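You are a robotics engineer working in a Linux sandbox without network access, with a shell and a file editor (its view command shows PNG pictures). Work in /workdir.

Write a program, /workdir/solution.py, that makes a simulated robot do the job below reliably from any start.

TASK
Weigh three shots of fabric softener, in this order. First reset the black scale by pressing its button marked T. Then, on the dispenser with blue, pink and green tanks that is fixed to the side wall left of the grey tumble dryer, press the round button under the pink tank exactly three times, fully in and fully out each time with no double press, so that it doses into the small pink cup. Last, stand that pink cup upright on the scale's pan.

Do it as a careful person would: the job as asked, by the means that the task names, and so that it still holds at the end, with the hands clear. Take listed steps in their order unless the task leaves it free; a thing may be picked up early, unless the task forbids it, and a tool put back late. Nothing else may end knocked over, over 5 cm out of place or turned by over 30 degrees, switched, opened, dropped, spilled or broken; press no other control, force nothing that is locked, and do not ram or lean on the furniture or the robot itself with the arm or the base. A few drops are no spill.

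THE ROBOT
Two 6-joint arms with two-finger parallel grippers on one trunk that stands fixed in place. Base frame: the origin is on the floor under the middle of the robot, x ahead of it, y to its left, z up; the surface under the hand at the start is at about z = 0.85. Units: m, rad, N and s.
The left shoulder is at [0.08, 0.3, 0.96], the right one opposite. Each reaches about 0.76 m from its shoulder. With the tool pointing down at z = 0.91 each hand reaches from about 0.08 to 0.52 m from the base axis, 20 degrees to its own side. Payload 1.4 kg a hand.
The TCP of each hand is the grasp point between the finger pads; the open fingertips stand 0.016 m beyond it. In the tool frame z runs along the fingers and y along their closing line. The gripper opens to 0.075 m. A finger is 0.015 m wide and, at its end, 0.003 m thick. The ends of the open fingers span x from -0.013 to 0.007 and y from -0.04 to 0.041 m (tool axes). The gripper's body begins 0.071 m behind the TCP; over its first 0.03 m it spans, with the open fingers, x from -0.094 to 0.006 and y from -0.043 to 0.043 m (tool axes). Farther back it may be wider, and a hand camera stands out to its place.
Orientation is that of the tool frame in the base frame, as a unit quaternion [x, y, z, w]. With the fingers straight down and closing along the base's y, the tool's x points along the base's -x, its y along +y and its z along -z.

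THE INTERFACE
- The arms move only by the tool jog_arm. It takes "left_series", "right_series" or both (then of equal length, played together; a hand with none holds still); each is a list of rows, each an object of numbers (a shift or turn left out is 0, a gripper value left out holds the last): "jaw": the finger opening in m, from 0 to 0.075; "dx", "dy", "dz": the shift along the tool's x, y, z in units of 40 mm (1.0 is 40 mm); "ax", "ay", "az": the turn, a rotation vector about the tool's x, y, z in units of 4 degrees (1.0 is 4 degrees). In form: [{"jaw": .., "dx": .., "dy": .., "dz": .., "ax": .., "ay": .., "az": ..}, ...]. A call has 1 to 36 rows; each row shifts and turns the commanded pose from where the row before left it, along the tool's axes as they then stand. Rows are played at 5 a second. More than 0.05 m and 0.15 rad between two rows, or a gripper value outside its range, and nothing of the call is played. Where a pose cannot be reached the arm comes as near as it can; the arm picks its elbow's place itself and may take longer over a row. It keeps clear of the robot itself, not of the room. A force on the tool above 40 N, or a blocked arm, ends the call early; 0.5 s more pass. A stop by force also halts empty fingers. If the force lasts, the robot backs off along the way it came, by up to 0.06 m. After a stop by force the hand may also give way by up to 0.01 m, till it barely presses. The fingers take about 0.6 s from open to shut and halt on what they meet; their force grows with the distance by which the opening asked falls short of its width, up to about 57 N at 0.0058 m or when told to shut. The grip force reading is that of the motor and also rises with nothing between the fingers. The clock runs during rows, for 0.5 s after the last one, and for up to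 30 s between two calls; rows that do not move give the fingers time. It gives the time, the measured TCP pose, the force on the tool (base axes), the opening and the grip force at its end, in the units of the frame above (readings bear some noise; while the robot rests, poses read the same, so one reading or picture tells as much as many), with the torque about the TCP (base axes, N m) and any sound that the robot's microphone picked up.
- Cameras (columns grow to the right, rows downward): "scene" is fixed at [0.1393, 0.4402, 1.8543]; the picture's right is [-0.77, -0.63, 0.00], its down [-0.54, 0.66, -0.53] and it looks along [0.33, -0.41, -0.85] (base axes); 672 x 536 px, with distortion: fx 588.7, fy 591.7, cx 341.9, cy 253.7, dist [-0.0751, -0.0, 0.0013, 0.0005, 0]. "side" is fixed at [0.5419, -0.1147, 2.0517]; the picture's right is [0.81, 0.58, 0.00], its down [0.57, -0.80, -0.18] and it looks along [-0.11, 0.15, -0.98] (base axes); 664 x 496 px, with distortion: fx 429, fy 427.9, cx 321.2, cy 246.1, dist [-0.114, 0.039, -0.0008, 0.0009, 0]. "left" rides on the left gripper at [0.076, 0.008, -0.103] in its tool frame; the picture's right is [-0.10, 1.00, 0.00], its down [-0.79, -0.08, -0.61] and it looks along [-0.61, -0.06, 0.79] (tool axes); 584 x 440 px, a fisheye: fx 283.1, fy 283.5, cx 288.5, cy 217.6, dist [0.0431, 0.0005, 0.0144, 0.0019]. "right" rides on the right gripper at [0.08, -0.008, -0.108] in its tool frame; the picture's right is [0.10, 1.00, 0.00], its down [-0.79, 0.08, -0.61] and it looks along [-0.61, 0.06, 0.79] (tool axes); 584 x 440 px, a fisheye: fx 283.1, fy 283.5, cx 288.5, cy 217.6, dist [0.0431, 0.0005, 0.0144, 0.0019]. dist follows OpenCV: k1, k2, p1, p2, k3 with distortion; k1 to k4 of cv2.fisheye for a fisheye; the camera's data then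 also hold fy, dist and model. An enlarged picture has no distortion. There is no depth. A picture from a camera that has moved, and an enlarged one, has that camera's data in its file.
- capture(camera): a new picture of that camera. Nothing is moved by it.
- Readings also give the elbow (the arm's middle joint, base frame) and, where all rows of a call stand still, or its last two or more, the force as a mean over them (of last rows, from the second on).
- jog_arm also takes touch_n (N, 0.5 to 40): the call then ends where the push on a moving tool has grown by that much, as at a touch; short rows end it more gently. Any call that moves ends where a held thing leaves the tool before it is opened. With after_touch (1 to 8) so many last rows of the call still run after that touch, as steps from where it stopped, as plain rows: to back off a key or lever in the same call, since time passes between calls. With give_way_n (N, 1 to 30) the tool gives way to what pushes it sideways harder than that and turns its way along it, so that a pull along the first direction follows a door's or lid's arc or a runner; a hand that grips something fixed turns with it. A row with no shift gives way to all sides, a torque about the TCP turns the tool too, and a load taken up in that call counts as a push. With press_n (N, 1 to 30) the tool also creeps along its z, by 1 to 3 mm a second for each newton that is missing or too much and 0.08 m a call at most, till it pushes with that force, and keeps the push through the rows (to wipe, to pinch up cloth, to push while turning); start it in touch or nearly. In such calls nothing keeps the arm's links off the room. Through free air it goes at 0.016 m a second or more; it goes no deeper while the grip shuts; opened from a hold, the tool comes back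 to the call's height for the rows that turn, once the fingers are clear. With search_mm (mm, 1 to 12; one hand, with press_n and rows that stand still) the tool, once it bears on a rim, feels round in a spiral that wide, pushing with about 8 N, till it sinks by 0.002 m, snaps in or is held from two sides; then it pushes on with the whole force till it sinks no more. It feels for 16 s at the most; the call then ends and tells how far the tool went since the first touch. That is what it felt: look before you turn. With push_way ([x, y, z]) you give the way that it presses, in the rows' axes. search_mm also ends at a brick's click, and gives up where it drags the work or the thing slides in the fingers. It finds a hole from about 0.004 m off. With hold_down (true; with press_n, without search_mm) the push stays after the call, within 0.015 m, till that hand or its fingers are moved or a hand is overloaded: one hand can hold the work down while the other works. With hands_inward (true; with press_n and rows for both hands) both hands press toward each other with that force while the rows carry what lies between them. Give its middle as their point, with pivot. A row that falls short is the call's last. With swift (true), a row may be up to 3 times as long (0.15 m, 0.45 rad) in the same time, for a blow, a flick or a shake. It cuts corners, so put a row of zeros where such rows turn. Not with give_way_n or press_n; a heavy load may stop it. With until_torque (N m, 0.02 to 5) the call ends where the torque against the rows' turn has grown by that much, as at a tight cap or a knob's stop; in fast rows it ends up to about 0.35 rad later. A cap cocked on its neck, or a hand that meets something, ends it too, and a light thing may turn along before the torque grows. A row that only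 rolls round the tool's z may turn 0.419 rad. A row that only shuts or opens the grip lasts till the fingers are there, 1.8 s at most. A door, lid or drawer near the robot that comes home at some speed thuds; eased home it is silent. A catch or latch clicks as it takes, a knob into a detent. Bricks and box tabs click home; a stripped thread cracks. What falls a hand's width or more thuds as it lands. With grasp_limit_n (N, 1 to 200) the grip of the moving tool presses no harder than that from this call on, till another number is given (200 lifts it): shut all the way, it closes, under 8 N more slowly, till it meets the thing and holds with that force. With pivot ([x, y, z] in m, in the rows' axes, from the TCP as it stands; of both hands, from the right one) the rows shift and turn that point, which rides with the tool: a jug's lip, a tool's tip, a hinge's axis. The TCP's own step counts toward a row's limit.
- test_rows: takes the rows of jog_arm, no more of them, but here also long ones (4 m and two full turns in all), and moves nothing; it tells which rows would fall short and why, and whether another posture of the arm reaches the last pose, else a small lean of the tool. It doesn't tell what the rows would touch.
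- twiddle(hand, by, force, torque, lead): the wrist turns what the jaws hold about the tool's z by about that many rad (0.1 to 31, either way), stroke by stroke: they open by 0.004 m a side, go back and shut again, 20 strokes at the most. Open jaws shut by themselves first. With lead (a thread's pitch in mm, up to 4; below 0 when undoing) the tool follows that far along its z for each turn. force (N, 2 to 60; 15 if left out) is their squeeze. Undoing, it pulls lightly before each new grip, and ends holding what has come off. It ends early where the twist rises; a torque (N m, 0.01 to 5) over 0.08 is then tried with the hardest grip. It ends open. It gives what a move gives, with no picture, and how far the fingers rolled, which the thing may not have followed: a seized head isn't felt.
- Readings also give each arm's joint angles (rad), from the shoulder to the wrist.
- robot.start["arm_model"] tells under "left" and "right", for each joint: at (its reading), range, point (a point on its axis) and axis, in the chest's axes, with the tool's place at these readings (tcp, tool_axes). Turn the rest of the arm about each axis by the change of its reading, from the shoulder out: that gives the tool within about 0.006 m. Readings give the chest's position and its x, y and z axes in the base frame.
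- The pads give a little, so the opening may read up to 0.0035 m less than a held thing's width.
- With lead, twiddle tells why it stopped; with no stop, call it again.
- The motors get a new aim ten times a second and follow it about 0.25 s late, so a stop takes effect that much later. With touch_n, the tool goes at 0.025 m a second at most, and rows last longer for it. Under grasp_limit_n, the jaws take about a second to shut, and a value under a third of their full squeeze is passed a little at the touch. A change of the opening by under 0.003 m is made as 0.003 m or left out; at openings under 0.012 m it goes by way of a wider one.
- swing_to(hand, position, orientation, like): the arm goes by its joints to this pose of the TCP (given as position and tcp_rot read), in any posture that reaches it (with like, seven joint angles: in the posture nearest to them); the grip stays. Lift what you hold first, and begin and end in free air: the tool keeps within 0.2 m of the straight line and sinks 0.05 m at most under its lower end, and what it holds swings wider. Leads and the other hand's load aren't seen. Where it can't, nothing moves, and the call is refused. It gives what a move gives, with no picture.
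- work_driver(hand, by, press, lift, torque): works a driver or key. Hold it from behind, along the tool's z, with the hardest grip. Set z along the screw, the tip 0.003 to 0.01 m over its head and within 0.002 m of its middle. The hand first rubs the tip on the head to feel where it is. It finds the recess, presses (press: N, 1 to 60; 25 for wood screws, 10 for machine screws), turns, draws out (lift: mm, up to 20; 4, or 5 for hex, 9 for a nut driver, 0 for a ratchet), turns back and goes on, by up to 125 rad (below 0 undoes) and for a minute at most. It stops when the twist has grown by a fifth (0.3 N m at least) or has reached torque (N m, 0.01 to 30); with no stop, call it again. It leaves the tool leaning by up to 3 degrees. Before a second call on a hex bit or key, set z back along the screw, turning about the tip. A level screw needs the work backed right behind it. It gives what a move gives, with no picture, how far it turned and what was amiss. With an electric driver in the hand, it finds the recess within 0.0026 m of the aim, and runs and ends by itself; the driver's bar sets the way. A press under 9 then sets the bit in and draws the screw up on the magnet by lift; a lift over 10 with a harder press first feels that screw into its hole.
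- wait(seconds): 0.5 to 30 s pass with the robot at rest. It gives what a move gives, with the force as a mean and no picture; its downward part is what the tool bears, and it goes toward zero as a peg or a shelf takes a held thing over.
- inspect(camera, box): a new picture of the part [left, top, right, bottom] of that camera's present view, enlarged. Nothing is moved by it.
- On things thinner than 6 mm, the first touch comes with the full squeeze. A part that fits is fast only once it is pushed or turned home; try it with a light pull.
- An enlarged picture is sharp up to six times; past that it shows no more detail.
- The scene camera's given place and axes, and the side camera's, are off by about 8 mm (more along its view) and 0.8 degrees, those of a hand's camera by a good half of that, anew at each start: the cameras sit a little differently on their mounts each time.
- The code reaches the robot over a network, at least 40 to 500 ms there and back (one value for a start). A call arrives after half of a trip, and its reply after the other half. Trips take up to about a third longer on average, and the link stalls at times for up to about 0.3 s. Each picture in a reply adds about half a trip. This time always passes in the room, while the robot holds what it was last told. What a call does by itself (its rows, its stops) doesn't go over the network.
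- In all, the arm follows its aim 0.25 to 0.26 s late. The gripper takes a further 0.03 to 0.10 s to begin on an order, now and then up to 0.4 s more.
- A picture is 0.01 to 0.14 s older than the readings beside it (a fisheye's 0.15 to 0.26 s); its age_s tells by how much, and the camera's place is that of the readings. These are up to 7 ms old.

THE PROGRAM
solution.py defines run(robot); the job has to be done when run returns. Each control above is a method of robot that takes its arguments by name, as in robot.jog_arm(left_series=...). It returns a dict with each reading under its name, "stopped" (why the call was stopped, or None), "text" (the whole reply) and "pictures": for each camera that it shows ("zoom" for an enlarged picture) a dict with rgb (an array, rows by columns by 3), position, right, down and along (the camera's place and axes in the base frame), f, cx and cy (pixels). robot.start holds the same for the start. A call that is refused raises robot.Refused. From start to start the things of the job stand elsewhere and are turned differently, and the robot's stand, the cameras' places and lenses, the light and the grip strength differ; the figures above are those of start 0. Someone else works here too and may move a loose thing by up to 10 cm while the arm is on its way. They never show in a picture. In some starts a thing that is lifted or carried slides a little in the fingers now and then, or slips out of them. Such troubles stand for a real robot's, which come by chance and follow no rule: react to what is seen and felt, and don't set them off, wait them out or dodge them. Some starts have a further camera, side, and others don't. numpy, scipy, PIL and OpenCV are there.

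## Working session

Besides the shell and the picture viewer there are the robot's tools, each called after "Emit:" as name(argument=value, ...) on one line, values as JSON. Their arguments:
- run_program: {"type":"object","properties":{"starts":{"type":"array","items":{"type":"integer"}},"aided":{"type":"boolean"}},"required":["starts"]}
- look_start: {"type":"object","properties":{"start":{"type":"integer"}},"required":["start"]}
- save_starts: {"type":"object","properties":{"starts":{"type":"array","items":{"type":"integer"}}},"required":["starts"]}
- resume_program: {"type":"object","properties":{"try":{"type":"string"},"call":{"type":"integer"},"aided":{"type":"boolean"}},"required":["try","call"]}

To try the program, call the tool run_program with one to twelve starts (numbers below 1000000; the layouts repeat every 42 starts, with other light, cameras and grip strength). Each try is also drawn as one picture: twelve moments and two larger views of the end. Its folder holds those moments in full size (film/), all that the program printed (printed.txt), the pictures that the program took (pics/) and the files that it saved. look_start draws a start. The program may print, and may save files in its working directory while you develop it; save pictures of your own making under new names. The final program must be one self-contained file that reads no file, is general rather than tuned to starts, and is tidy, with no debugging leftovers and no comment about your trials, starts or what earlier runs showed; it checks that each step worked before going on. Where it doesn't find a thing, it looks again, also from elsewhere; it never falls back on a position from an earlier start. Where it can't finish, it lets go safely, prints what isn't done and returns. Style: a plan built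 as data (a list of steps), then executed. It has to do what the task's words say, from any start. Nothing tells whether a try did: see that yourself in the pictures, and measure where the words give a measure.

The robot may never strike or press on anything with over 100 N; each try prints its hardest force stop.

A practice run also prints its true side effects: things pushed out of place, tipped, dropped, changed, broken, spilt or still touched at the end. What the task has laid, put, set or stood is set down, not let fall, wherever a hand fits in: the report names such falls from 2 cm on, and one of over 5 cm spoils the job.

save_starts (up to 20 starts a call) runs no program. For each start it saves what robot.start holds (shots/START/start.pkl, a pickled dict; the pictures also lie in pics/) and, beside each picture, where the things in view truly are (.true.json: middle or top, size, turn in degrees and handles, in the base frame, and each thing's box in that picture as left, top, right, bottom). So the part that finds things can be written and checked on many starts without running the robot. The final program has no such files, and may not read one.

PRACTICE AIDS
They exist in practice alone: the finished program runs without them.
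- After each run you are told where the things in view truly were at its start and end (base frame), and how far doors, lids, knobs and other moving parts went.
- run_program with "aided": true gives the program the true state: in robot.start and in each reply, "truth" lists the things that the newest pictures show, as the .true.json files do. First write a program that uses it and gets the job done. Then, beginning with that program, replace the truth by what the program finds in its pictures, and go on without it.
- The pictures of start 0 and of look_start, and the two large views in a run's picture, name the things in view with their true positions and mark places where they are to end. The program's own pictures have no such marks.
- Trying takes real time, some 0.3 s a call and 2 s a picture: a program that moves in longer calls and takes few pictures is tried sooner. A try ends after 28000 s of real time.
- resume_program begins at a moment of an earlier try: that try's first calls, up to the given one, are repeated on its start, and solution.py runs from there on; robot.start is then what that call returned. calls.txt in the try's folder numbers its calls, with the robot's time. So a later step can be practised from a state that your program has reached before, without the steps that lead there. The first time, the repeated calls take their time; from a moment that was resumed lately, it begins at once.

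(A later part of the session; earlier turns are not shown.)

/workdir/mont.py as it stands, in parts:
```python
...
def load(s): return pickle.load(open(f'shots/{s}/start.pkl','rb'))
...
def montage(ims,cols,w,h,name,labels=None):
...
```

```bash
cd /workdir; cat > base.py <<'E'
import numpy as np, cv2, pickle, time
from scipy.spatial.transform import Rotation as Rot
np.set_printoptions(precision=4,suppress=True,linewidth=160)
UP=np.array([0,0,1.])
def toolR(yaw,pitch,roll=0):
    yaw,pitch,roll=np.radians([yaw,pitch,roll])
    z=np.array([np.cos(yaw)*np.cos(pitch),np.sin(yaw)*np.cos(pitch),-np.sin(pitch)])
    y=np.array([-np.sin(yaw),np.cos(yaw),0]);x=np.cross(y,z)
    return np.c_[x,y,z]@Rot.from_rotvec([0,0,roll]).as_matrix()
LOG=[]
def keep(tag,r):
    LOG.append((tag,r)); pickle.dump(LOG,open('log.pkl','wb'))
class Hand:
    def __init__(s,robot,name):
        s.robot=robot;s.name=name;s.read(robot.start);s.cp,s.cR=s.p.copy(),s.R.copy()
    def read(s,r):
        s.r=r;n=s.name
        s.p=np.array(r[n+'_position']);s.R=Rot.from_quat(r[n+'_tcp_rot']).as_matrix();s.f=np.array(r[n+'_wrist_force'])
    def rows(s,p,R,step=0.03,turn=0.12,jaw=None):
        rv=Rot.from_matrix(s.cR.T@R).as_rotvec()
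        n=int(max(1,np.ceil(np.linalg.norm(p-s.cp)/step),np.ceil(np.linalg.norm(rv)/turn)))
        out=[];Rk=s.cR
        for k in range(n):
            d=Rk.T@(p-s.cp)/n/0.04;a=np.degrees(rv/n)/4
            row=dict(zip(('dx','dy','dz','ax','ay','az'),map(float,np.r_[d,a])))
            if jaw is not None: row['jaw']=jaw
            out.append(row);Rk=Rk@Rot.from_rotvec(rv/n).as_matrix()
        s.cp,s.cR=np.array(p,float),R
        return out
    def jog(s,rows,tag='',**kw):
        r=s.robot.jog_arm(**{s.name+'_series':rows},**kw);s.read(r);keep(tag,r)
        print(tag,'t',r['clock'],'p',s.p,'cmd-p',(s.cp-s.p)*1000,'rot',np.degrees(Rot.from_matrix(s.R.T@s.cR).as_rotvec()),'f',s.f,'gap',r[s.name+'_finger_gap'],'stop',r['stopped'],list(r['pictures']))
        return r
    def go(s,p,R=None,tag='',step=0.03,jaw=None,**kw):
        return s.jog(s.rows(p,s.cR if R is None else R,step,jaw=jaw),tag,**kw)
def things(r): return {t['name']:t for t in r['truth']}
U=np.array([1,-1,0])/2**.5;V=np.array([1,1,0])/2**.5
E
cat > e1.py <<'E'
def run(robot):
    print(type(robot.start['truth']))
    T=things(robot.start)
    b=np.array(T['softener dispenser button']['handles'][0]);t=np.array(T['powder scale tare button']['handles'][0])
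    L=Hand(robot,'left');R=Hand(robot,'right')
    r=R.go(R.p+UP*0.1,tag='Rup');print(r['text']);print(r.keys())
    R.jog([{}],'zero');R.jog([{}],'zero')
    R.go(t+np.array([-0.06,0,0.14]),toolR(9,60),'Rview')
    keep('capR',robot.capture(camera='right'))
    R.go(t+np.array([0,0,0.06]),toolR(9,60),'Rnear',jaw=0.0)
    keep('capR',robot.capture(camera='right'))
    r=R.go(t+np.array([0,0,0.005]),None,'Rtouch',step=0.004,touch_n=5);print(r['text'])
    R.jog([{}],'zero')
    R.jog([{'dz':-0.5},{'dz':-0.5}],'back')
    L.go(np.array([0.30,0.25,1.0]),toolR(0,60),'Lup')
    L.go(b-V*0.2-UP*0.03,toolR(20,20),'Lview')
    keep('capL',robot.capture(camera='left'))
    L.go(b-V*0.12,toolR(30,15),'Lview2',jaw=0.0)
    L.go(b-V*0.06,toolR(40,10),'Lview3')
    r=robot.inspect(camera='left',box=[200,100,380,240]);keep('zoom',r);print(r['text']);print({k:v for k,v in r['pictures']['zoom'].items() if k!='rgb'},r['pictures']['zoom']['rgb'].shape)
E
cat base.py e1.py > solution.py
```

```text
(no output)
```

Emit:
run_program(starts=[0], aided=true)

```text
start 0: the program ran to its end; ended at 17 s after 16 calls; force stops 0; side effects: none; picture: runs/003_start0/film.png
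truly, at the start (base frame, m): powder scale tare button middle [0.544, -0.226, 0.869], slid to -0.0 (shut 0.0, open 0.002); softener dispenser button middle [0.558, 0.303, 1.172], slid to -0.0 (shut 0.0, open 0.005); softener cup middle [0.571, 0.317, 1.03], turned -135.0 degrees; powder scale pan top [0.656, -0.26, 0.868], turned -135.0 degrees; tumble dryer program dial middle [0.403, -0.255, 0.776], turned to 0.0 degrees (shut 0.0, open 315.0); tumble dryer power button middle [0.3, -0.37, 0.76], slid to -0.0 (shut 0.0, open 0.002); tumble dryer start button middle [0.225, -0.445, 0.76], slid to -0.0 (shut 0.0, open 0.002); powder scale middle [0.643, -0.247, 0.859], turned -135.0 degrees; tumble dryer water tank middle [0.592, -0.184, 0.768], slid to 0.0 (shut 0.0, open 0.2); powder cup middle [0.665, -0.467, 0.88], turned -135.0 degrees; dehumidifier button middle [0.233, 0.403, 0.563], slid to -0.0 (shut 0.0, open 0.003); detergent dispenser button middle [0.498, 0.363, 1.172], slid to -0.0 (shut 0.0, open 0.005); dehumidifier plug middle [0.331, 0.642, 0.7], turned -45.0 degrees; soap dispenser button middle [0.618, 0.243, 1.172], slid to -0.0 (shut 0.0, open 0.005); hand vacuum middle [0.722, -0.579, 0.926], turned -135.0 degrees; washing machine soap drawer middle [0.164, -0.652, 0.77], slid to 0.0 (shut 0.0, open 0.2)
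truly, at the end (base frame, m): powder scale tare button middle [0.544, -0.226, 0.869], slid to -0.0 (shut 0.0, open 0.002); softener dispenser button middle [0.558, 0.303, 1.172], slid to -0.0 (shut 0.0, open 0.005); softener cup middle [0.571, 0.317, 1.03], turned -135.0 degrees; powder scale pan top [0.656, -0.26, 0.868], turned -135.0 degrees; detergent dispenser button middle [0.498, 0.363, 1.172], slid to -0.0 (shut 0.0, open 0.005); soap dispenser button middle [0.618, 0.243, 1.172], slid to -0.0 (shut 0.0, open 0.005); powder scale middle [0.643, -0.247, 0.859], turned -135.0 degrees; tumble dryer water tank middle [0.592, -0.184, 0.768], slid to 0.0 (shut 0.0, open 0.2); tumble dryer program dial middle [0.403, -0.255, 0.776], turned to 0.0 degrees (shut 0.0, open 315.0); powder cup middle [0.665, -0.467, 0.88], turned -135.0 degrees; tumble dryer power button middle [0.3, -0.37, 0.76], slid to -0.0 (shut 0.0, open 0.002); tumble dryer start button middle [0.225, -0.445, 0.76], slid to -0.0 (shut 0.0, open 0.002); hand vacuum middle [0.722, -0.579, 0.926], turned -135.0 degrees; hand vacuum power button middle [0.665, -0.636, 1.002], slid to -0.0 (shut 0.0, open 0.002)
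truly, parts that move: powder scale tare button slides from 0 (shut) to 2 (open) mm: -0 at the start, -0 to -0 on the way, -0 at the end; softener dispenser button slides from 0 (shut) to 5 (open) mm: -0 at the start, -0 to -0 on the way, -0 at the end; tumble dryer program dial turns from 0 (shut) to 315 (open) degrees: 0 at the start, 0 to 0 on the way, 0 at the end; tumble dryer power button slides from 0 (shut) to 2 (open) mm: -0 at the start, -0 to -0 on the way, -0 at the end; tumble dryer start button slides from 0 (shut) to 2 (open) mm: -0 at the start, -0 to -0 on the way, -0 at the end; tumble dryer water tank slides from 0 (shut) to 200 (open) mm: 0 at the start, 0 to 0 on the way, 0 at the end; dehumidifier button slides from 0 (shut) to 3 (open) mm: -0 at the start, -0 to -0 on the way, -0 at the end; detergent dispenser button slides from 0 (shut) to 5 (open) mm: -0 at the start, -0 to -0 on the way, -0 at the end
ar t 6.6 p [ 0.5387 -0.2248  0.9302] cmd-p [ 5.3 -1.2  0.8] rot [-0.2129 -0.9641 -0.055 ] f [-6.6 -0.6 -2.2] gap 0.0 stop None []
Rtouch t 8.2 p [ 0.5433 -0.2248  0.9276] cmd-p [  0.7  -1.2 -51.6] rot [-0.2207  0.3496 -0.1433] f [-7.8 -0.3 -3.1] gap 0.0 stop stopped in row 4 (right hand): the force on the tool changed by as much as was asked; the commanded pose now lies on the row's line, as far along as the tool got []
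clock: 8.2
left_position: [0.3056, 0.3007, 0.8846]
left_tcp_rot: [-0.001, 1.0, -0.003, 0.001]
left_wrist_force: [-0.4, 0.2, -0.5]
left_wrist_torque: [0.03, -0.01, 0.01]
left_finger_gap: 0.075
left_gripper_force: 0.1
left_joint angles: [-0.005, 0.138, 0.0, 2.066, 0.935, 1.566, -0.005]
left_elbow: [0.1161, 0.3001, 1.221]
right_position: [0.5433, -0.2248, 0.9276]
right_tcp_rot: [-0.074, 0.962, 0.019, 0.261]
right_wrist_force: [-7.8, -0.3, -3.1]
right_wrist_torque: [0.04, -0.09, 0.02]
right_finger_gap: 0.0
right_gripper_force: 41.8
right_joint angles: [0.157, 0.539, 0.0, 1.389, 0.686, 1.576, 0.002]
right_elbow: [0.214, -0.2759, 1.1871]
right joints allow a turn about the tool's z of: [2.094, -2.094]
chest position: [-0.0, -0.0001, 0.9598]
chest axes: [[1.0, 0.0, 0.0], [0.0, 1.0, 0.0], [0.0, 0.0, 1.0]]
stopped in row 4 (right hand): the force on the tool changed by as much as was asked; the commanded pose now lies on the row's line, as far along as the tool got
zero t 9.1 p [ 0.5432 -0.2243  0.931 ] cmd-p [  0.8  -1.7 -55. ] rot [ 0.0064  0.2269 -0.2133] f [-3.7 -0.1 -2. ] gap 0.0 stop None []
back t 10.2 p [ 0.524  -0.2284  0.9576] cmd-p [ 20.    2.4 -81.6] rot [-0.0218 -0.9445 -0.2245] f [-0.6  0.8 -2.5] gap 0.0 stop None []
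Lup t 11.8 p [0.2993 0.2492 0.9949] cmd-p [0.7 0.8 5.1] rot [-0.0297 -0.927  -0.1107] f [ 1.2  1.9 -1.1] gap 0.075 stop None []
Lview t 14.0 p [0.4116 0.1595 1.1367] cmd-p [2.9786 1.0786 5.3   ] rot [ 0.0954 -0.7827 -0.3424] f [-3.2  6.2 -5.2] gap 0.075 stop None []
Lview2 t 15.4 p [0.4681 0.217  1.1689] cmd-p [3.0472 0.1472 3.1   ] rot [-0.2017 -0.4838 -0.3083] f [-5.2  3.  -3.4] gap 0.0 stop None []
Lview3 t 16.5 p [0.5091 0.2581 1.1698] cmd-p [4.4736 1.4736 2.2   ] rot [-0.397  -0.2685 -0.0586] f [-1.1  0.1 -0.9] gap 0.0 stop None []
2.99 times; it has an f, cx and cy of its own
{'position': array([0.4171, 0.1888, 1.1134]), 'right': array([-0.6209,  0.778 ,  0.0956]), 'down': array([-0.3073, -0.3538,  0.8834]), 'along': array([0.7211, 0.5191, 0.4588]), 'f': 845.5, 'cx': 286.5, 'cy': 448.0, 'age_s': 0.227} (584, 584, 3)
```

```bash
cd /workdir; ls -R runs/003_start0; head -c 5000 runs/003_start0/printed.txt; cat runs/003_start0/calls.txt | cut -c1-200
```

```text
runs/003_start0:
calls.txt
film
film.png
log.pkl
pics
printed.txt
solution.py

runs/003_start0/film:
00_0s.png
01_0s.png
02_5s.png
03_5s.png
04_5s.png
05_10s.png
06_10s.png
07_15s.png
08_15s.png
09_15s.png
10_17s.png
11_17s.png

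runs/003_start0/pics:
000_left.json
000_left.png
000_right.json
000_right.png
000_scene.json
000_scene.png
000_side.json
000_side.png
005_right.json
005_right.png
008_right.json
008_right.png
015_left.json
015_left.png
019_zoom.json
019_zoom.png
<class 'list'>
Rup t 1.4 p [ 0.3947 -0.2992  0.9797] cmd-p [-0.7 -0.6  5.2] rot [ 0.0009 -0.9166 -0.0027] f [-2.9 -1.3 -2.9] gap 0.075 stop None []
clock: 1.4
left_position: [0.3056, 0.3007, 0.8846]
left_tcp_rot: [-0.001, 1.0, -0.003, 0.001]
left_wrist_force: [0.0, -0.9, -0.4]
left_wrist_torque: [-0.01, -0.01, -0.01]
left_finger_gap: 0.075
left_gripper_force: 0.0
left_joint angles: [-0.005, 0.138, 0.0, 2.066, 0.935, 1.566, -0.005]
left_elbow: [0.1161, 0.3001, 1.221]
right_position: [0.3947, -0.2992, 0.9797]
right_tcp_rot: [-0.001, 1.0, 0.003, -0.015]
right_wrist_force: [-2.9, -1.3, -2.9]
right_wrist_torque: [-0.01, -0.08, 0.05]
right_finger_gap: 0.075
right_gripper_force: 0.1
right_joint angles: [0.0, 0.449, 0.0, 1.281, 1.442, 1.564, -0.002]
right_elbow: [0.194, -0.3, 1.1981]
right joints allow a turn about the tool's z of: [2.094, -2.094]
chest position: [-0.0, -0.0001, 0.9598]
chest axes: [[1.0, 0.0, 0.0], [0.0, 1.0, 0.0], [0.0, 0.0, 1.0]]
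dict_keys(['stopped', 'text', 'clock', 'left_position', 'left_tcp_rot', 'left_wrist_force', 'left_wrist_torque', 'left_finger_gap', 'left_gripper_force', 'left_joint angles', 'left_elbow', 'right_position', 'right_tcp_rot', 'right_wrist_force', 'right_wrist_torque', 'right_finger_gap', 'right_gripper_force', 'right_joint angles', 'right_elbow', "right joints allow a turn about the tool's z of", 'chest position', 'chest axes', 'truth', 'pictures'])
zero t 2.3 p [ 0.3948 -0.2993  0.9798] cmd-p [-0.8 -0.5  5.1] rot [ 0.0009 -0.9166 -0.0027] f [-0.4 -0.4 -3.1] gap 0.075 stop None []
zero t 3.2 p [ 0.3949 -0.2992  0.9799] cmd-p [-0.9 -0.6  5. ] rot [ 0.0008 -0.802  -0.0024] f [-0.3 -0.8 -2. ] gap 0.075 stop None []
Rview t 4.9 p [ 0.4843 -0.2279  1.0081] cmd-p [-0.3  1.9  2.9] rot [ 0.1095 -0.8275 -0.1413] f [7.2 1.1 3.5] gap 0.075 stop None []
Rnear t 6.6 p [ 0.5387 -0.2248  0.9302] cmd-p [ 5.3 -1.2  0.8] rot [-0.2129 -0.9641 -0.055 ] f [-6.6 -0.6 -2.2] gap 0.0 stop None []
Rtouch t 8.2 p [ 0.5433 -0.2248  0.9276] cmd-p [  0.7  -1.2 -51.6] rot [-0.2207  0.3496 -0.1433] f [-7.8 -0.3 -3.1] gap 0.0 stop stopped in row 4 (right hand): the force on the tool changed by as much as was asked; the commanded pose now lies on the row's line, as far along as the tool got []
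clock: 8.2
left_position: [0.3056, 0.3007, 0.8846]
left_tcp_rot: [-0.001, 1.0, -0.003, 0.001]
left_wrist_force: [-0.4, 0.2, -0.5]
left_wrist_torque: [0.03, -0.01, 0.01]
left_finger_gap: 0.075
left_gripper_force: 0.1
left_joint angles: [-0.005, 0.138, 0.0, 2.066, 0.935, 1.566, -0.005]
left_elbow: [0.1161, 0.3001, 1.221]
right_position: [0.5433, -0.2248, 0.9276]
right_tcp_rot: [-0.074, 0.962, 0.019, 0.261]
right_wrist_force: [-7.8, -0.3, -3.1]
right_wrist_torque: [0.04, -0.09, 0.02]
right_finger_gap: 0.0
right_gripper_force: 41.8
right_joint angles: [0.157, 0.539, 0.0, 1.389, 0.686, 1.576, 0.002]
right_elbow: [0.214, -0.2759, 1.1871]
right joints allow a turn about the tool's z of: [2.094, -2.094]
chest position: [-0.0, -0.0001, 0.9598]
chest axes: [[1.0, 0.0, 0.0], [0.0, 1.0, 0.0], [0.0, 0.0, 1.0]]
stopped in row 4 (right hand): the force on the tool changed by as much as was asked; the commanded pose now lies on the row's line, as far along as the tool got
zero t 9.1 p [ 0.5432 -0.2243  0.931 ] cmd-p [  0.8  -1.7 -55. ] rot [ 0.0064  0.2269 -0.2133] f [-3.7 -0.1 -2. ] gap 0.0 stop None []
back t 10.2 p [ 0.524  -0.2284  0.9576] cmd-p [ 20.    2.4 -81.6] rot [-0.0218 -0.9445 -0.2245] f [-0.6  0.8 -2.5] gap 0.0 stop None []
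Lup t 11.8 p [0.2993 0.2492 0.9949] cmd-p [0.7 0.8 5.1] rot [-0.0297 -0.927  -0.1107] f [ 1.2  1.9 -1.1] gap 0.075 stop None []
Lview t 14.0 p [0.4116 0.1595 1.1367] cmd-p [2.9786 1.0786 5.3   ] rot [ 0.0954 -0.7827 -0.3424] f [-3.2  6.2 -5.2] gap 0.075 stop None []
Lview2 t 15.4 p [0.4681 0.217  1.1689] cmd-p [3.0472 0.1472 3.1   ] rot [-0.2017 -0.4838 -0.3083] f [-5.2  3.  -3.4] gap 0.0 stop None []
Lview3 t 16.5 p [0.5091 0.2581 1.1698] cmd-p [4.4736 1.4736 2.2   ] rot [-0.397  -0.2685 -0.0586] f [-1.1  0.1 -0.9] gap 0.0 stop None []
2.99 times; it has an f, cx and cy of its own
{'position': array([0.4171, 0.1888, 1.1134]), 'right': array([-0.6209,  0.778 ,  0.0956]), 'down': array([-0.3073, -0.3538,  0.8834]), 'along': array([0.7211, 0.5191, 0.4588]), 'f': 845.5, 'cx': 286.5, 'cy': 448.0, 'age_s': 0.227} (584, 584, 3)
1 1.4 s jog_arm
2 2.3 s jog_arm
3 3.2 s jog_arm
4 4.9 s jog_arm
5 5.1 s capture
6 6.6 s jog_arm
7 6.7 s capture
8 8.2 s jog_arm
9 9.1 s jog_arm
10 10.2 s jog_arm
11 11.8 s jog_arm
12 14.0 s jog_arm
13 14.1 s capture
14 15.4 s jog_arm
15 16.5 s jog_arm
16 16.6 s inspect
```

View /workdir/runs/003_start0/film.png

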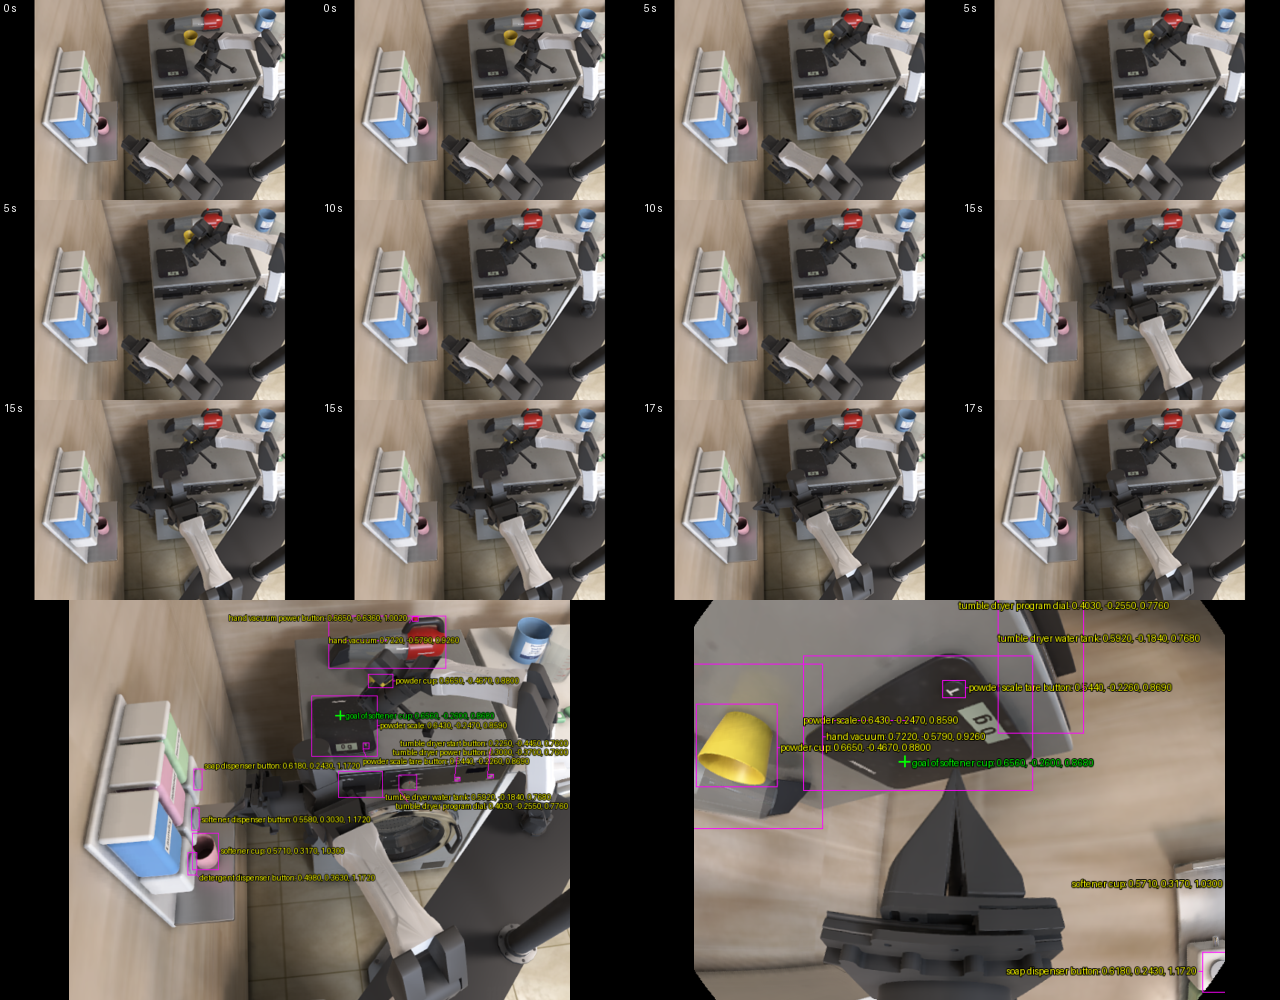

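```bash
cd /workdir; cat > cam.py <<'E'
import numpy as np, cv2
class Cam:
    def __init__(s,pic):
        s.rgb=pic['rgb'];s.c=np.array(pic['position'],float)
        M=np.array([pic['right'],pic['down'],pic['along']],float).T
        u,_,vt=np.linalg.svd(M);s.R=u@vt
        s.f=np.array([pic['f'],pic.get('fy',pic['f'])]);s.o=np.array([pic['cx'],pic['cy']])
        s.model=pic.get('model','pinhole');s.k=np.array(pic.get('dist',np.zeros(5)),float)
    def pix(s,q):
        q=np.asarray(q,float)
        if s.model=='fisheye':
            r=np.hypot(q[...,0],q[...,1])+1e-12;t=np.arctan2(r,q[...,2]);t2=t*t
            d=t*(1+t2*(s.k[0]+t2*(s.k[1]+t2*(s.k[2]+t2*s.k[3]))))
            return q[...,:2]*(d/r)[...,None]*s.f+s.o
        z=np.maximum(q[...,2],1e-6);x=q[...,0]/z;y=q[...,1]/z;r2=np.minimum(x*x+y*y,2.0)
        k1,k2,p1,p2,k3=s.k;g=1+r2*(k1+r2*(k2+r2*k3))
        return np.stack([x*g+2*p1*x*y+p2*(r2+2*x*x),y*g+p1*(r2+2*y*y)+2*p2*x*y],-1)*s.f+s.o
    def project(s,P): return s.pix((np.asarray(P,float)-s.c)@s.R)
    def local(s,uv):
        uv=np.asarray(uv,float);m=(uv-s.o)/s.f
        if s.model=='fisheye':
            d=np.hypot(m[...,0],m[...,1])+1e-12;t=d.copy()
            for _ in range(15):
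                t2=t*t;t=0.5*t+0.5*d/(1+t2*(s.k[0]+t2*(s.k[1]+t2*(s.k[2]+t2*s.k[3]))))
            return np.concatenate([m*(np.sin(t)/d)[...,None],np.cos(t)[...,None]],-1)
        q=np.concatenate([m,np.ones(m.shape[:-1]+(1,))],-1)
        for _ in range(10): q[...,:2]+=(uv-s.pix(q))/s.f
        return q/np.linalg.norm(q,axis=-1,keepdims=True)
    def ray(s,uv): return s.local(uv)@s.R.T
E
cat > ov.py <<'E'
import sys,pickle,numpy as np,cv2
from cam import *; from mont import montage
L=pickle.load(open(sys.argv[1]+'/log.pkl','rb'))
ims=[];lab=[]
for tag,r in L:
    for n,p in r['pictures'].items():
        C=Cam(p);im=cv2.resize(p['rgb'],None,fx=1.6,fy=1.6,interpolation=cv2.INTER_CUBIC)
        for t in r.get('truth',[]):
            if 'button' in t['name'] or 'cup' in t['name'] or 'pan' in t['name']:
                P=t['handles'][0] if 'handles' in t else t.get('centre',t.get('top'))
                uv=(C.project(P)+.5)*1.6
                if np.all(np.abs(uv)<3000):cv2.drawMarker(im,tuple(int(x) for x in uv),(255,0,0),0,8,1)
        ims.append(im);lab.append(tag)
if len(sys.argv)>2:
    k=[int(x) for x in sys.argv[2:]];ims=[ims[i] for i in k];lab=[lab[i] for i in k]
montage(ims,2,934,704,'my/ov.png',lab)
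E
python3 ov.py runs/003_start0
```

```text
(no output)
```

View /workdir/my/ov.png

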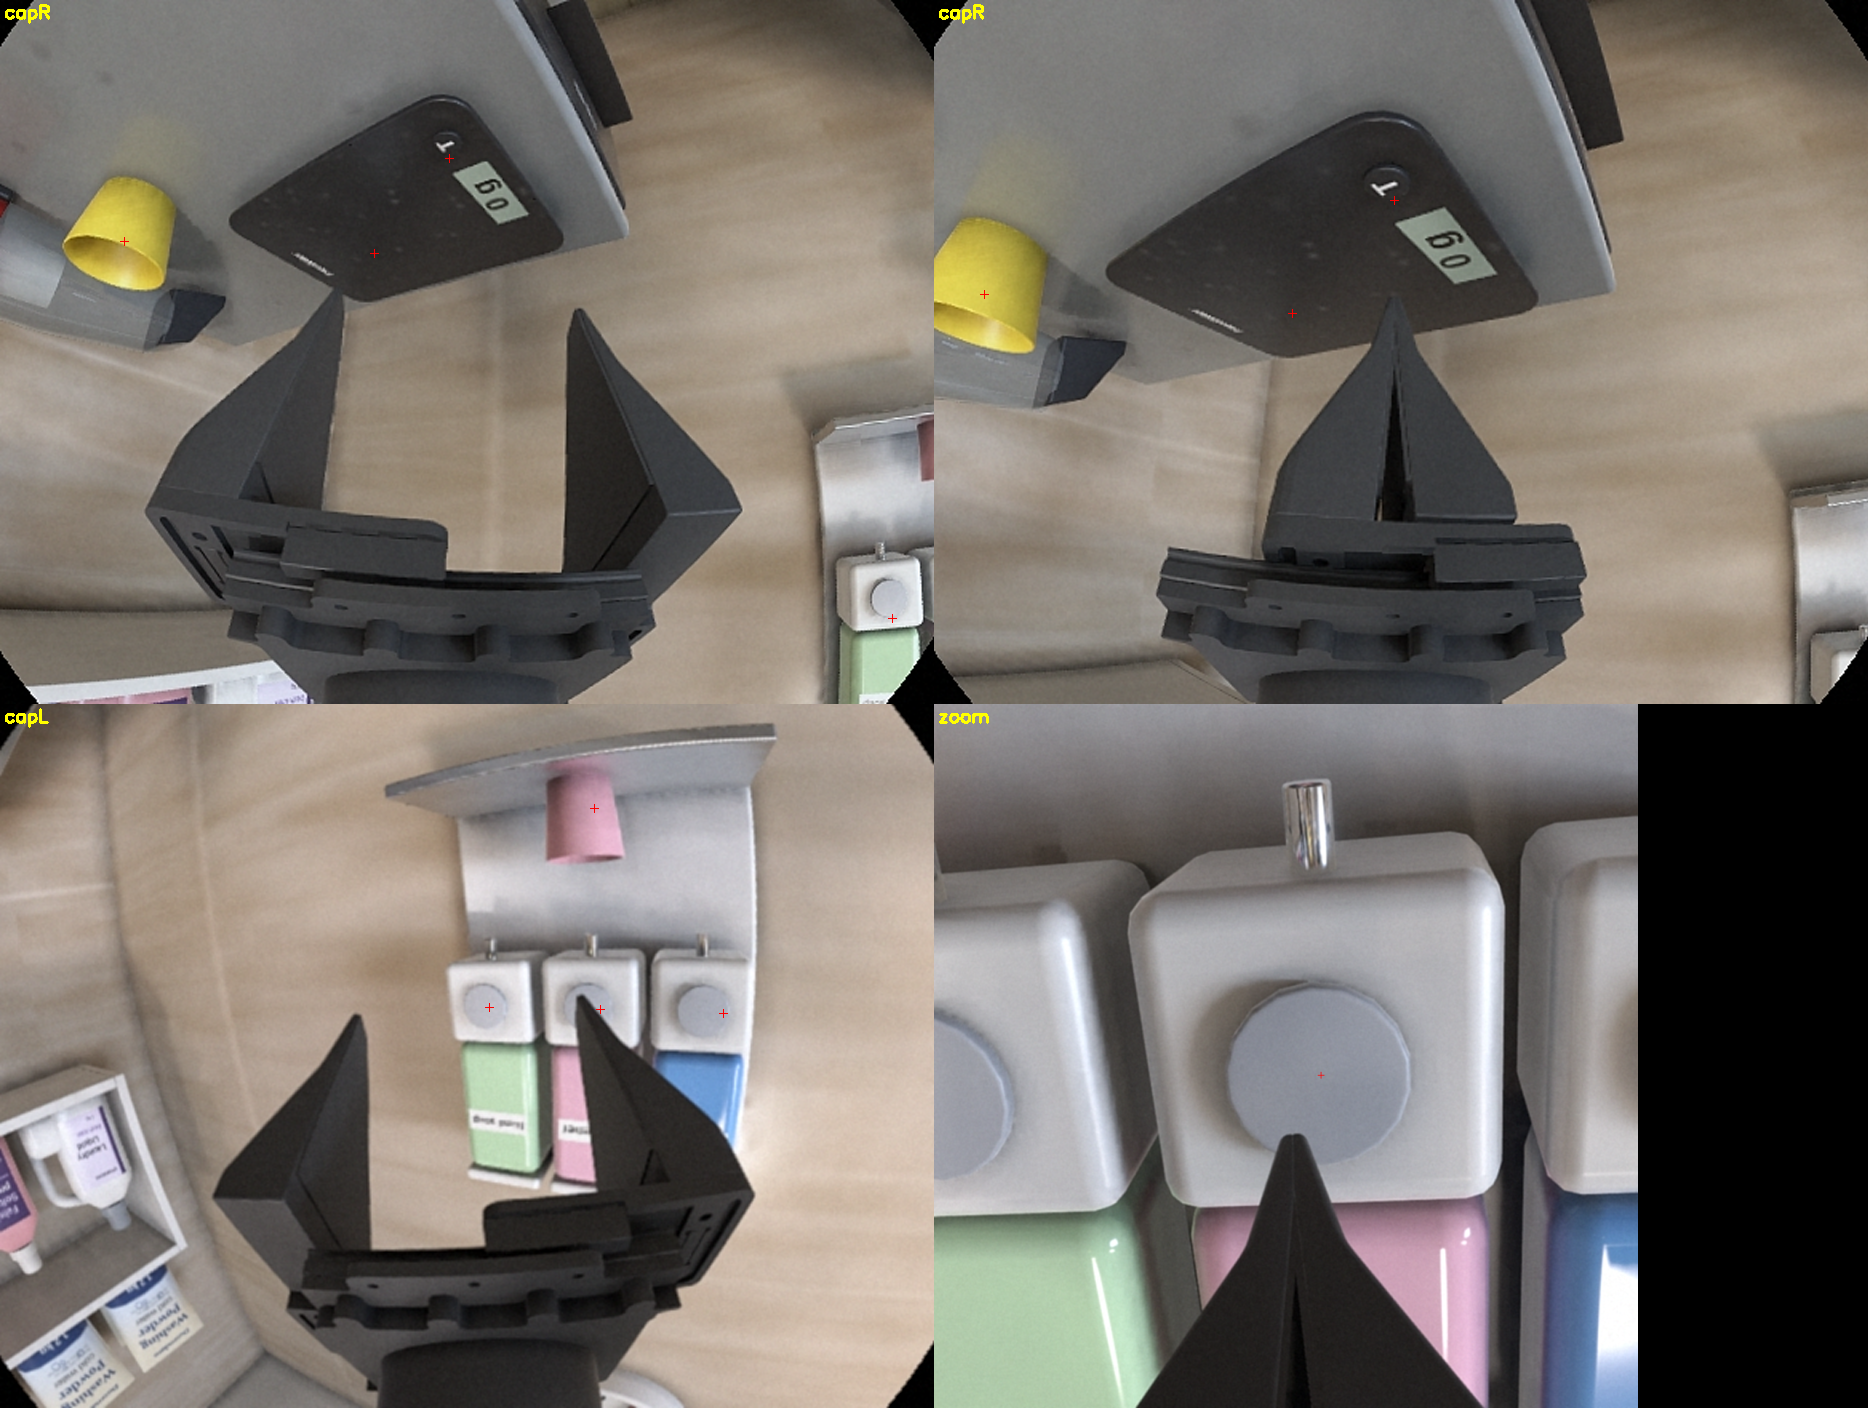

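```bash
cd /workdir; cat >> base.py <<'E'
def now(r,name):
    t=things(r).get(name); return None if t is None else t['now']
def extra(r):
    return [l for l in r['text'].split('\n') if not l.startswith(('clock','left_','right_','chest','right joints','left joints'))]
E
cat > e2.py <<'E'
def run(robot):
    T=things(robot.start)
    b=np.array(T['softener dispenser button']['handles'][0]);t=np.array(T['powder scale tare button']['handles'][0])
    L=Hand(robot,'left');R=Hand(robot,'right')
    R.go(R.p+UP*0.1,tag='Rup',jaw=0.0)
    Rt=toolR(9,60)
    tip=Rt@np.array([0.005,0,0.016])
    R.go(t-tip+np.array([0,0,0.03]),Rt,'Rnear')
    R.go(t-tip+np.array([0,0,0.012]),Rt,'Rnear')
    keep('capR',robot.capture(camera='right'))
    for k in range(12):
        r=R.go(R.cp-UP*0.003,tag='T%d'%k);print('    now',now(r,'powder scale tare button'),extra(r))
        if k in(3,11):keep('capR',robot.capture(camera='right'))
    r=R.go(t-tip+np.array([0,0,0.05]),tag='Tup');print('    now',now(r,'powder scale tare button'),extra(r))
    keep('capR',robot.capture(camera='right'))
    R.go(np.array([0.4,-0.3,1.0]),tag='away')
    L.go(np.array([0.30,0.25,1.0]),toolR(0,60),'Lup',jaw=0.0)
    L.go(b-V*0.15,toolR(25,15),'Lview')
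    keep('capL',robot.capture(camera='left'))
    L.go(b-V*0.03,toolR(40,5),'Lview3')
    keep('capL',robot.capture(camera='left'))
    for k in range(22):
        r=L.go(L.cp+V*0.003,tag='B%d'%k);print('    v',round((L.p-b)@V*1000+16,1),'fv',round(L.f@V,1),'now',now(r,'softener dispenser button'),extra(r))
        if k in(5,12,21):keep('capL',robot.capture(camera='left'))
        if r['stopped']:break
    for k in range(10):
        r=L.go(L.cp-V*0.007,tag='b%d'%k);print('    v',round((L.p-b)@V*1000+16,1),'fv',round(L.f@V,1),'now',now(r,'softener dispenser button'),extra(r))
    keep('capL',robot.capture(camera='left'))
    keep('capS',robot.capture(camera='scene'))
E
cat base.py e2.py > solution.py
```

```text
(no output)
```

Emit:
run_program(starts=[0], aided=true)

```text
start 0: the program ran to its end; ended at 53 s after 63 calls; force stops 0; side effects: dosing softener was pressed out of turn; picture: runs/004_start0/film.png
truly, at the start (base frame, m): powder scale tare button middle [0.544, -0.226, 0.869], slid to -0.0 (shut 0.0, open 0.002); softener dispenser button middle [0.558, 0.303, 1.172], slid to -0.0 (shut 0.0, open 0.005); softener cup middle [0.571, 0.317, 1.03], turned -135.0 degrees; powder scale pan top [0.656, -0.26, 0.868], turned -135.0 degrees; tumble dryer program dial middle [0.403, -0.255, 0.776], turned to 0.0 degrees (shut 0.0, open 315.0); tumble dryer power button middle [0.3, -0.37, 0.76], slid to -0.0 (shut 0.0, open 0.002); tumble dryer start button middle [0.225, -0.445, 0.76], slid to -0.0 (shut 0.0, open 0.002); powder scale middle [0.643, -0.247, 0.859], turned -135.0 degrees; tumble dryer water tank middle [0.592, -0.184, 0.768], slid to 0.0 (shut 0.0, open 0.2); powder cup middle [0.665, -0.467, 0.88], turned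 -135.0 degrees; dehumidifier button middle [0.233, 0.403, 0.563], slid to -0.0 (shut 0.0, open 0.003); detergent dispenser button middle [0.498, 0.363, 1.172], slid to -0.0 (shut 0.0, open 0.005); dehumidifier plug middle [0.331, 0.642, 0.7], turned -45.0 degrees; soap dispenser button middle [0.618, 0.243, 1.172], slid to -0.0 (shut 0.0, open 0.005); hand vacuum middle [0.722, -0.579, 0.926], turned -135.0 degrees; washing machine soap drawer middle [0.164, -0.652, 0.77], slid to 0.0 (shut 0.0, open 0.2)
truly, at the end (base frame, m): powder scale tare button middle [0.544, -0.226, 0.869], slid to -0.0 (shut 0.0, open 0.002); softener dispenser button middle [0.558, 0.303, 1.172], slid to -0.0 (shut 0.0, open 0.005); softener cup middle [0.571, 0.317, 1.03], turned -135.0 degrees; powder scale pan top [0.656, -0.26, 0.868], turned -135.0 degrees; detergent dispenser button middle [0.498, 0.363, 1.172], slid to -0.0 (shut 0.0, open 0.005); soap dispenser button middle [0.618, 0.243, 1.172], slid to -0.0 (shut 0.0, open 0.005); tumble dryer program dial middle [0.403, -0.255, 0.776], turned to 0.0 degrees (shut 0.0, open 315.0); tumble dryer power button middle [0.3, -0.37, 0.76], slid to -0.0 (shut 0.0, open 0.002); powder scale middle [0.643, -0.247, 0.859], turned -135.0 degrees; tumble dryer water tank middle [0.592, -0.184, 0.768], slid to 0.0 (shut 0.0, open 0.2); powder cup middle [0.665, -0.467, 0.88], turned -135.0 degrees; tumble dryer start button middle [0.225, -0.445, 0.76], slid to -0.0 (shut 0.0, open 0.002); hand vacuum power button middle [0.665, -0.636, 1.002], slid to -0.0 (shut 0.0, open 0.002); hand vacuum middle [0.722, -0.579, 0.926], turned -135.0 degrees
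truly, parts that move: powder scale tare button slides from 0 (shut) to 2 (open) mm: -0 at the start, -0 to 2 on the way, -0 at the end; softener dispenser button slides from 0 (shut) to 5 (open) mm: -0 at the start, -0 to 5 on the way, -0 at the end; tumble dryer program dial turns from 0 (shut) to 315 (open) degrees: 0 at the start, 0 to 0 on the way, 0 at the end; tumble dryer power button slides from 0 (shut) to 2 (open) mm: -0 at the start, -0 to -0 on the way, -0 at the end; tumble dryer start button slides from 0 (shut) to 2 (open) mm: -0 at the start, -0 to -0 on the way, -0 at the end; tumble dryer water tank slides from 0 (shut) to 200 (open) mm: 0 at the start, 0 to 0 on the way, 0 at the end; dehumidifier button slides from 0 (shut) to 3 (open) mm: -0 at the start, -0 to -0 on the way, -0 at the end; detergent dispenser button slides from 0 (shut) to 5 (open) mm: -0 at the start, -0 to -0 on the way, -0 at the end
.9706  2.4   ] rot [ 0.2804 -1.8147 -4.0215] f [-22.9  -8.7  -4. ] gap 0.0 stop None []
    v 11.1 fv -22.3 now 0.005 []
B18 t 41.3 p [0.5511 0.3004 1.1695] cmd-p [23.9919 20.6919  2.5   ] rot [ 0.2458 -1.9659 -4.3382] f [-24.2 -10.5  -2.5] gap 0.0 stop None []
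    v 11.4 fv -24.5 now 0.005 []
B19 t 42.1 p [0.5513 0.3007 1.1694] cmd-p [25.9132 22.5132  2.6   ] rot [ 0.3432 -2.1297 -4.8241] f [-25.1 -11.2  -4. ] gap 0.0 stop None []
    v 11.8 fv -25.7 now 0.005 []
B20 t 43.0 p [0.5514 0.301  1.1694] cmd-p [27.9345 24.3345  2.6   ] rot [ 0.291  -2.4487 -5.3736] f [-26.9 -11.8  -4. ] gap 0.0 stop None []
    v 12.0 fv -27.4 now 0.005 []
B21 t 43.9 p [0.5515 0.3011 1.1694] cmd-p [29.9558 26.3558  2.6   ] rot [ 0.4084 -2.5967 -5.6818] f [-28.5 -12.   -3.7] gap 0.0 stop None []
    v 12.2 fv -28.6 now 0.005 []
b0 t 45.0 p [0.551  0.3007 1.1697] cmd-p [25.5061 21.8061  2.3   ] rot [ 0.3291 -2.6262 -5.6105] f [-16.2 -14.2   3.7] gap 0.0 stop None []
    v 11.5 fv -21.5 now 0.005 []
b1 t 45.8 p [0.5507 0.3002 1.1701] cmd-p [20.8563 17.3563  1.9   ] rot [ 0.2473 -2.5038 -5.4841] f [-12.5 -11.6   3.4] gap 0.0 stop None []
    v 11.0 fv -17.0 now 0.005 []
b2 t 46.7 p [0.5505 0.2997 1.17  ] cmd-p [16.1066 12.9066  2.    ] rot [ 0.2705 -2.1037 -4.9046] f [-9.9 -9.5  3.4] gap 0.0 stop None []
    v 10.5 fv -13.7 now 0.005 []
b3 t 47.5 p [0.5502 0.2991 1.1701] cmd-p [11.4569  8.5569  1.9   ] rot [ 0.0176 -1.6149 -3.8744] f [-4.7 -7.5  4. ] gap 0.0 stop None []
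    v 9.8 fv -8.6 now 0.005 []
b4 t 48.4 p [0.5497 0.2984 1.1701] cmd-p [7.0071 4.3071 1.9   ] rot [ 0.1425 -1.3219 -3.2445] f [-3.1 -4.8  2.4] gap 0.0 stop None []
    v 9.0 fv -5.6 now 0.005 []
b5 t 49.3 p [0.5494 0.2979 1.1702] cmd-p [ 2.3574 -0.1426  1.8   ] rot [ 0.4279 -0.7607 -2.1652] f [ 2.9 -3.6  3.4] gap 0.0 stop None []
    v 8.4 fv -0.5 now 0.005 []
b6 t 50.1 p [0.5477 0.2947 1.1702] cmd-p [-0.8924 -1.8924  1.8   ] rot [ 0.2579 -0.57   -1.758 ] f [ 1.  -1.   1.1] gap 0.0 stop None []
    v 5.0 fv 0.0 now 0.0031 []
b7 t 51.0 p [0.5453 0.2903 1.1692] cmd-p [-3.4421 -2.4421  2.8   ] rot [ 0.1314 -0.3258 -1.2432] f [3.1 1.2 1.4] gap 0.0 stop None []
    v 0.2 fv 3.0 now -0.0 []
b8 t 51.8 p [0.5418 0.2847 1.1694] cmd-p [-4.8919 -1.7919  2.6   ] rot [-0.1357 -0.3331 -0.9985] f [ 4.1 -0.3  2.5] gap 0.0 stop None []
    v -6.3 fv 2.7 now -0.0 []
b9 t 52.7 p [0.5364 0.2799 1.1697] cmd-p [-4.4416 -1.9416  2.3   ] rot [-0.0654 -0.2074 -0.8636] f [ 5.1 -0.9  3.4] gap 0.0 stop None []
    v -13.5 fv 3.0 now -0.0 []
```

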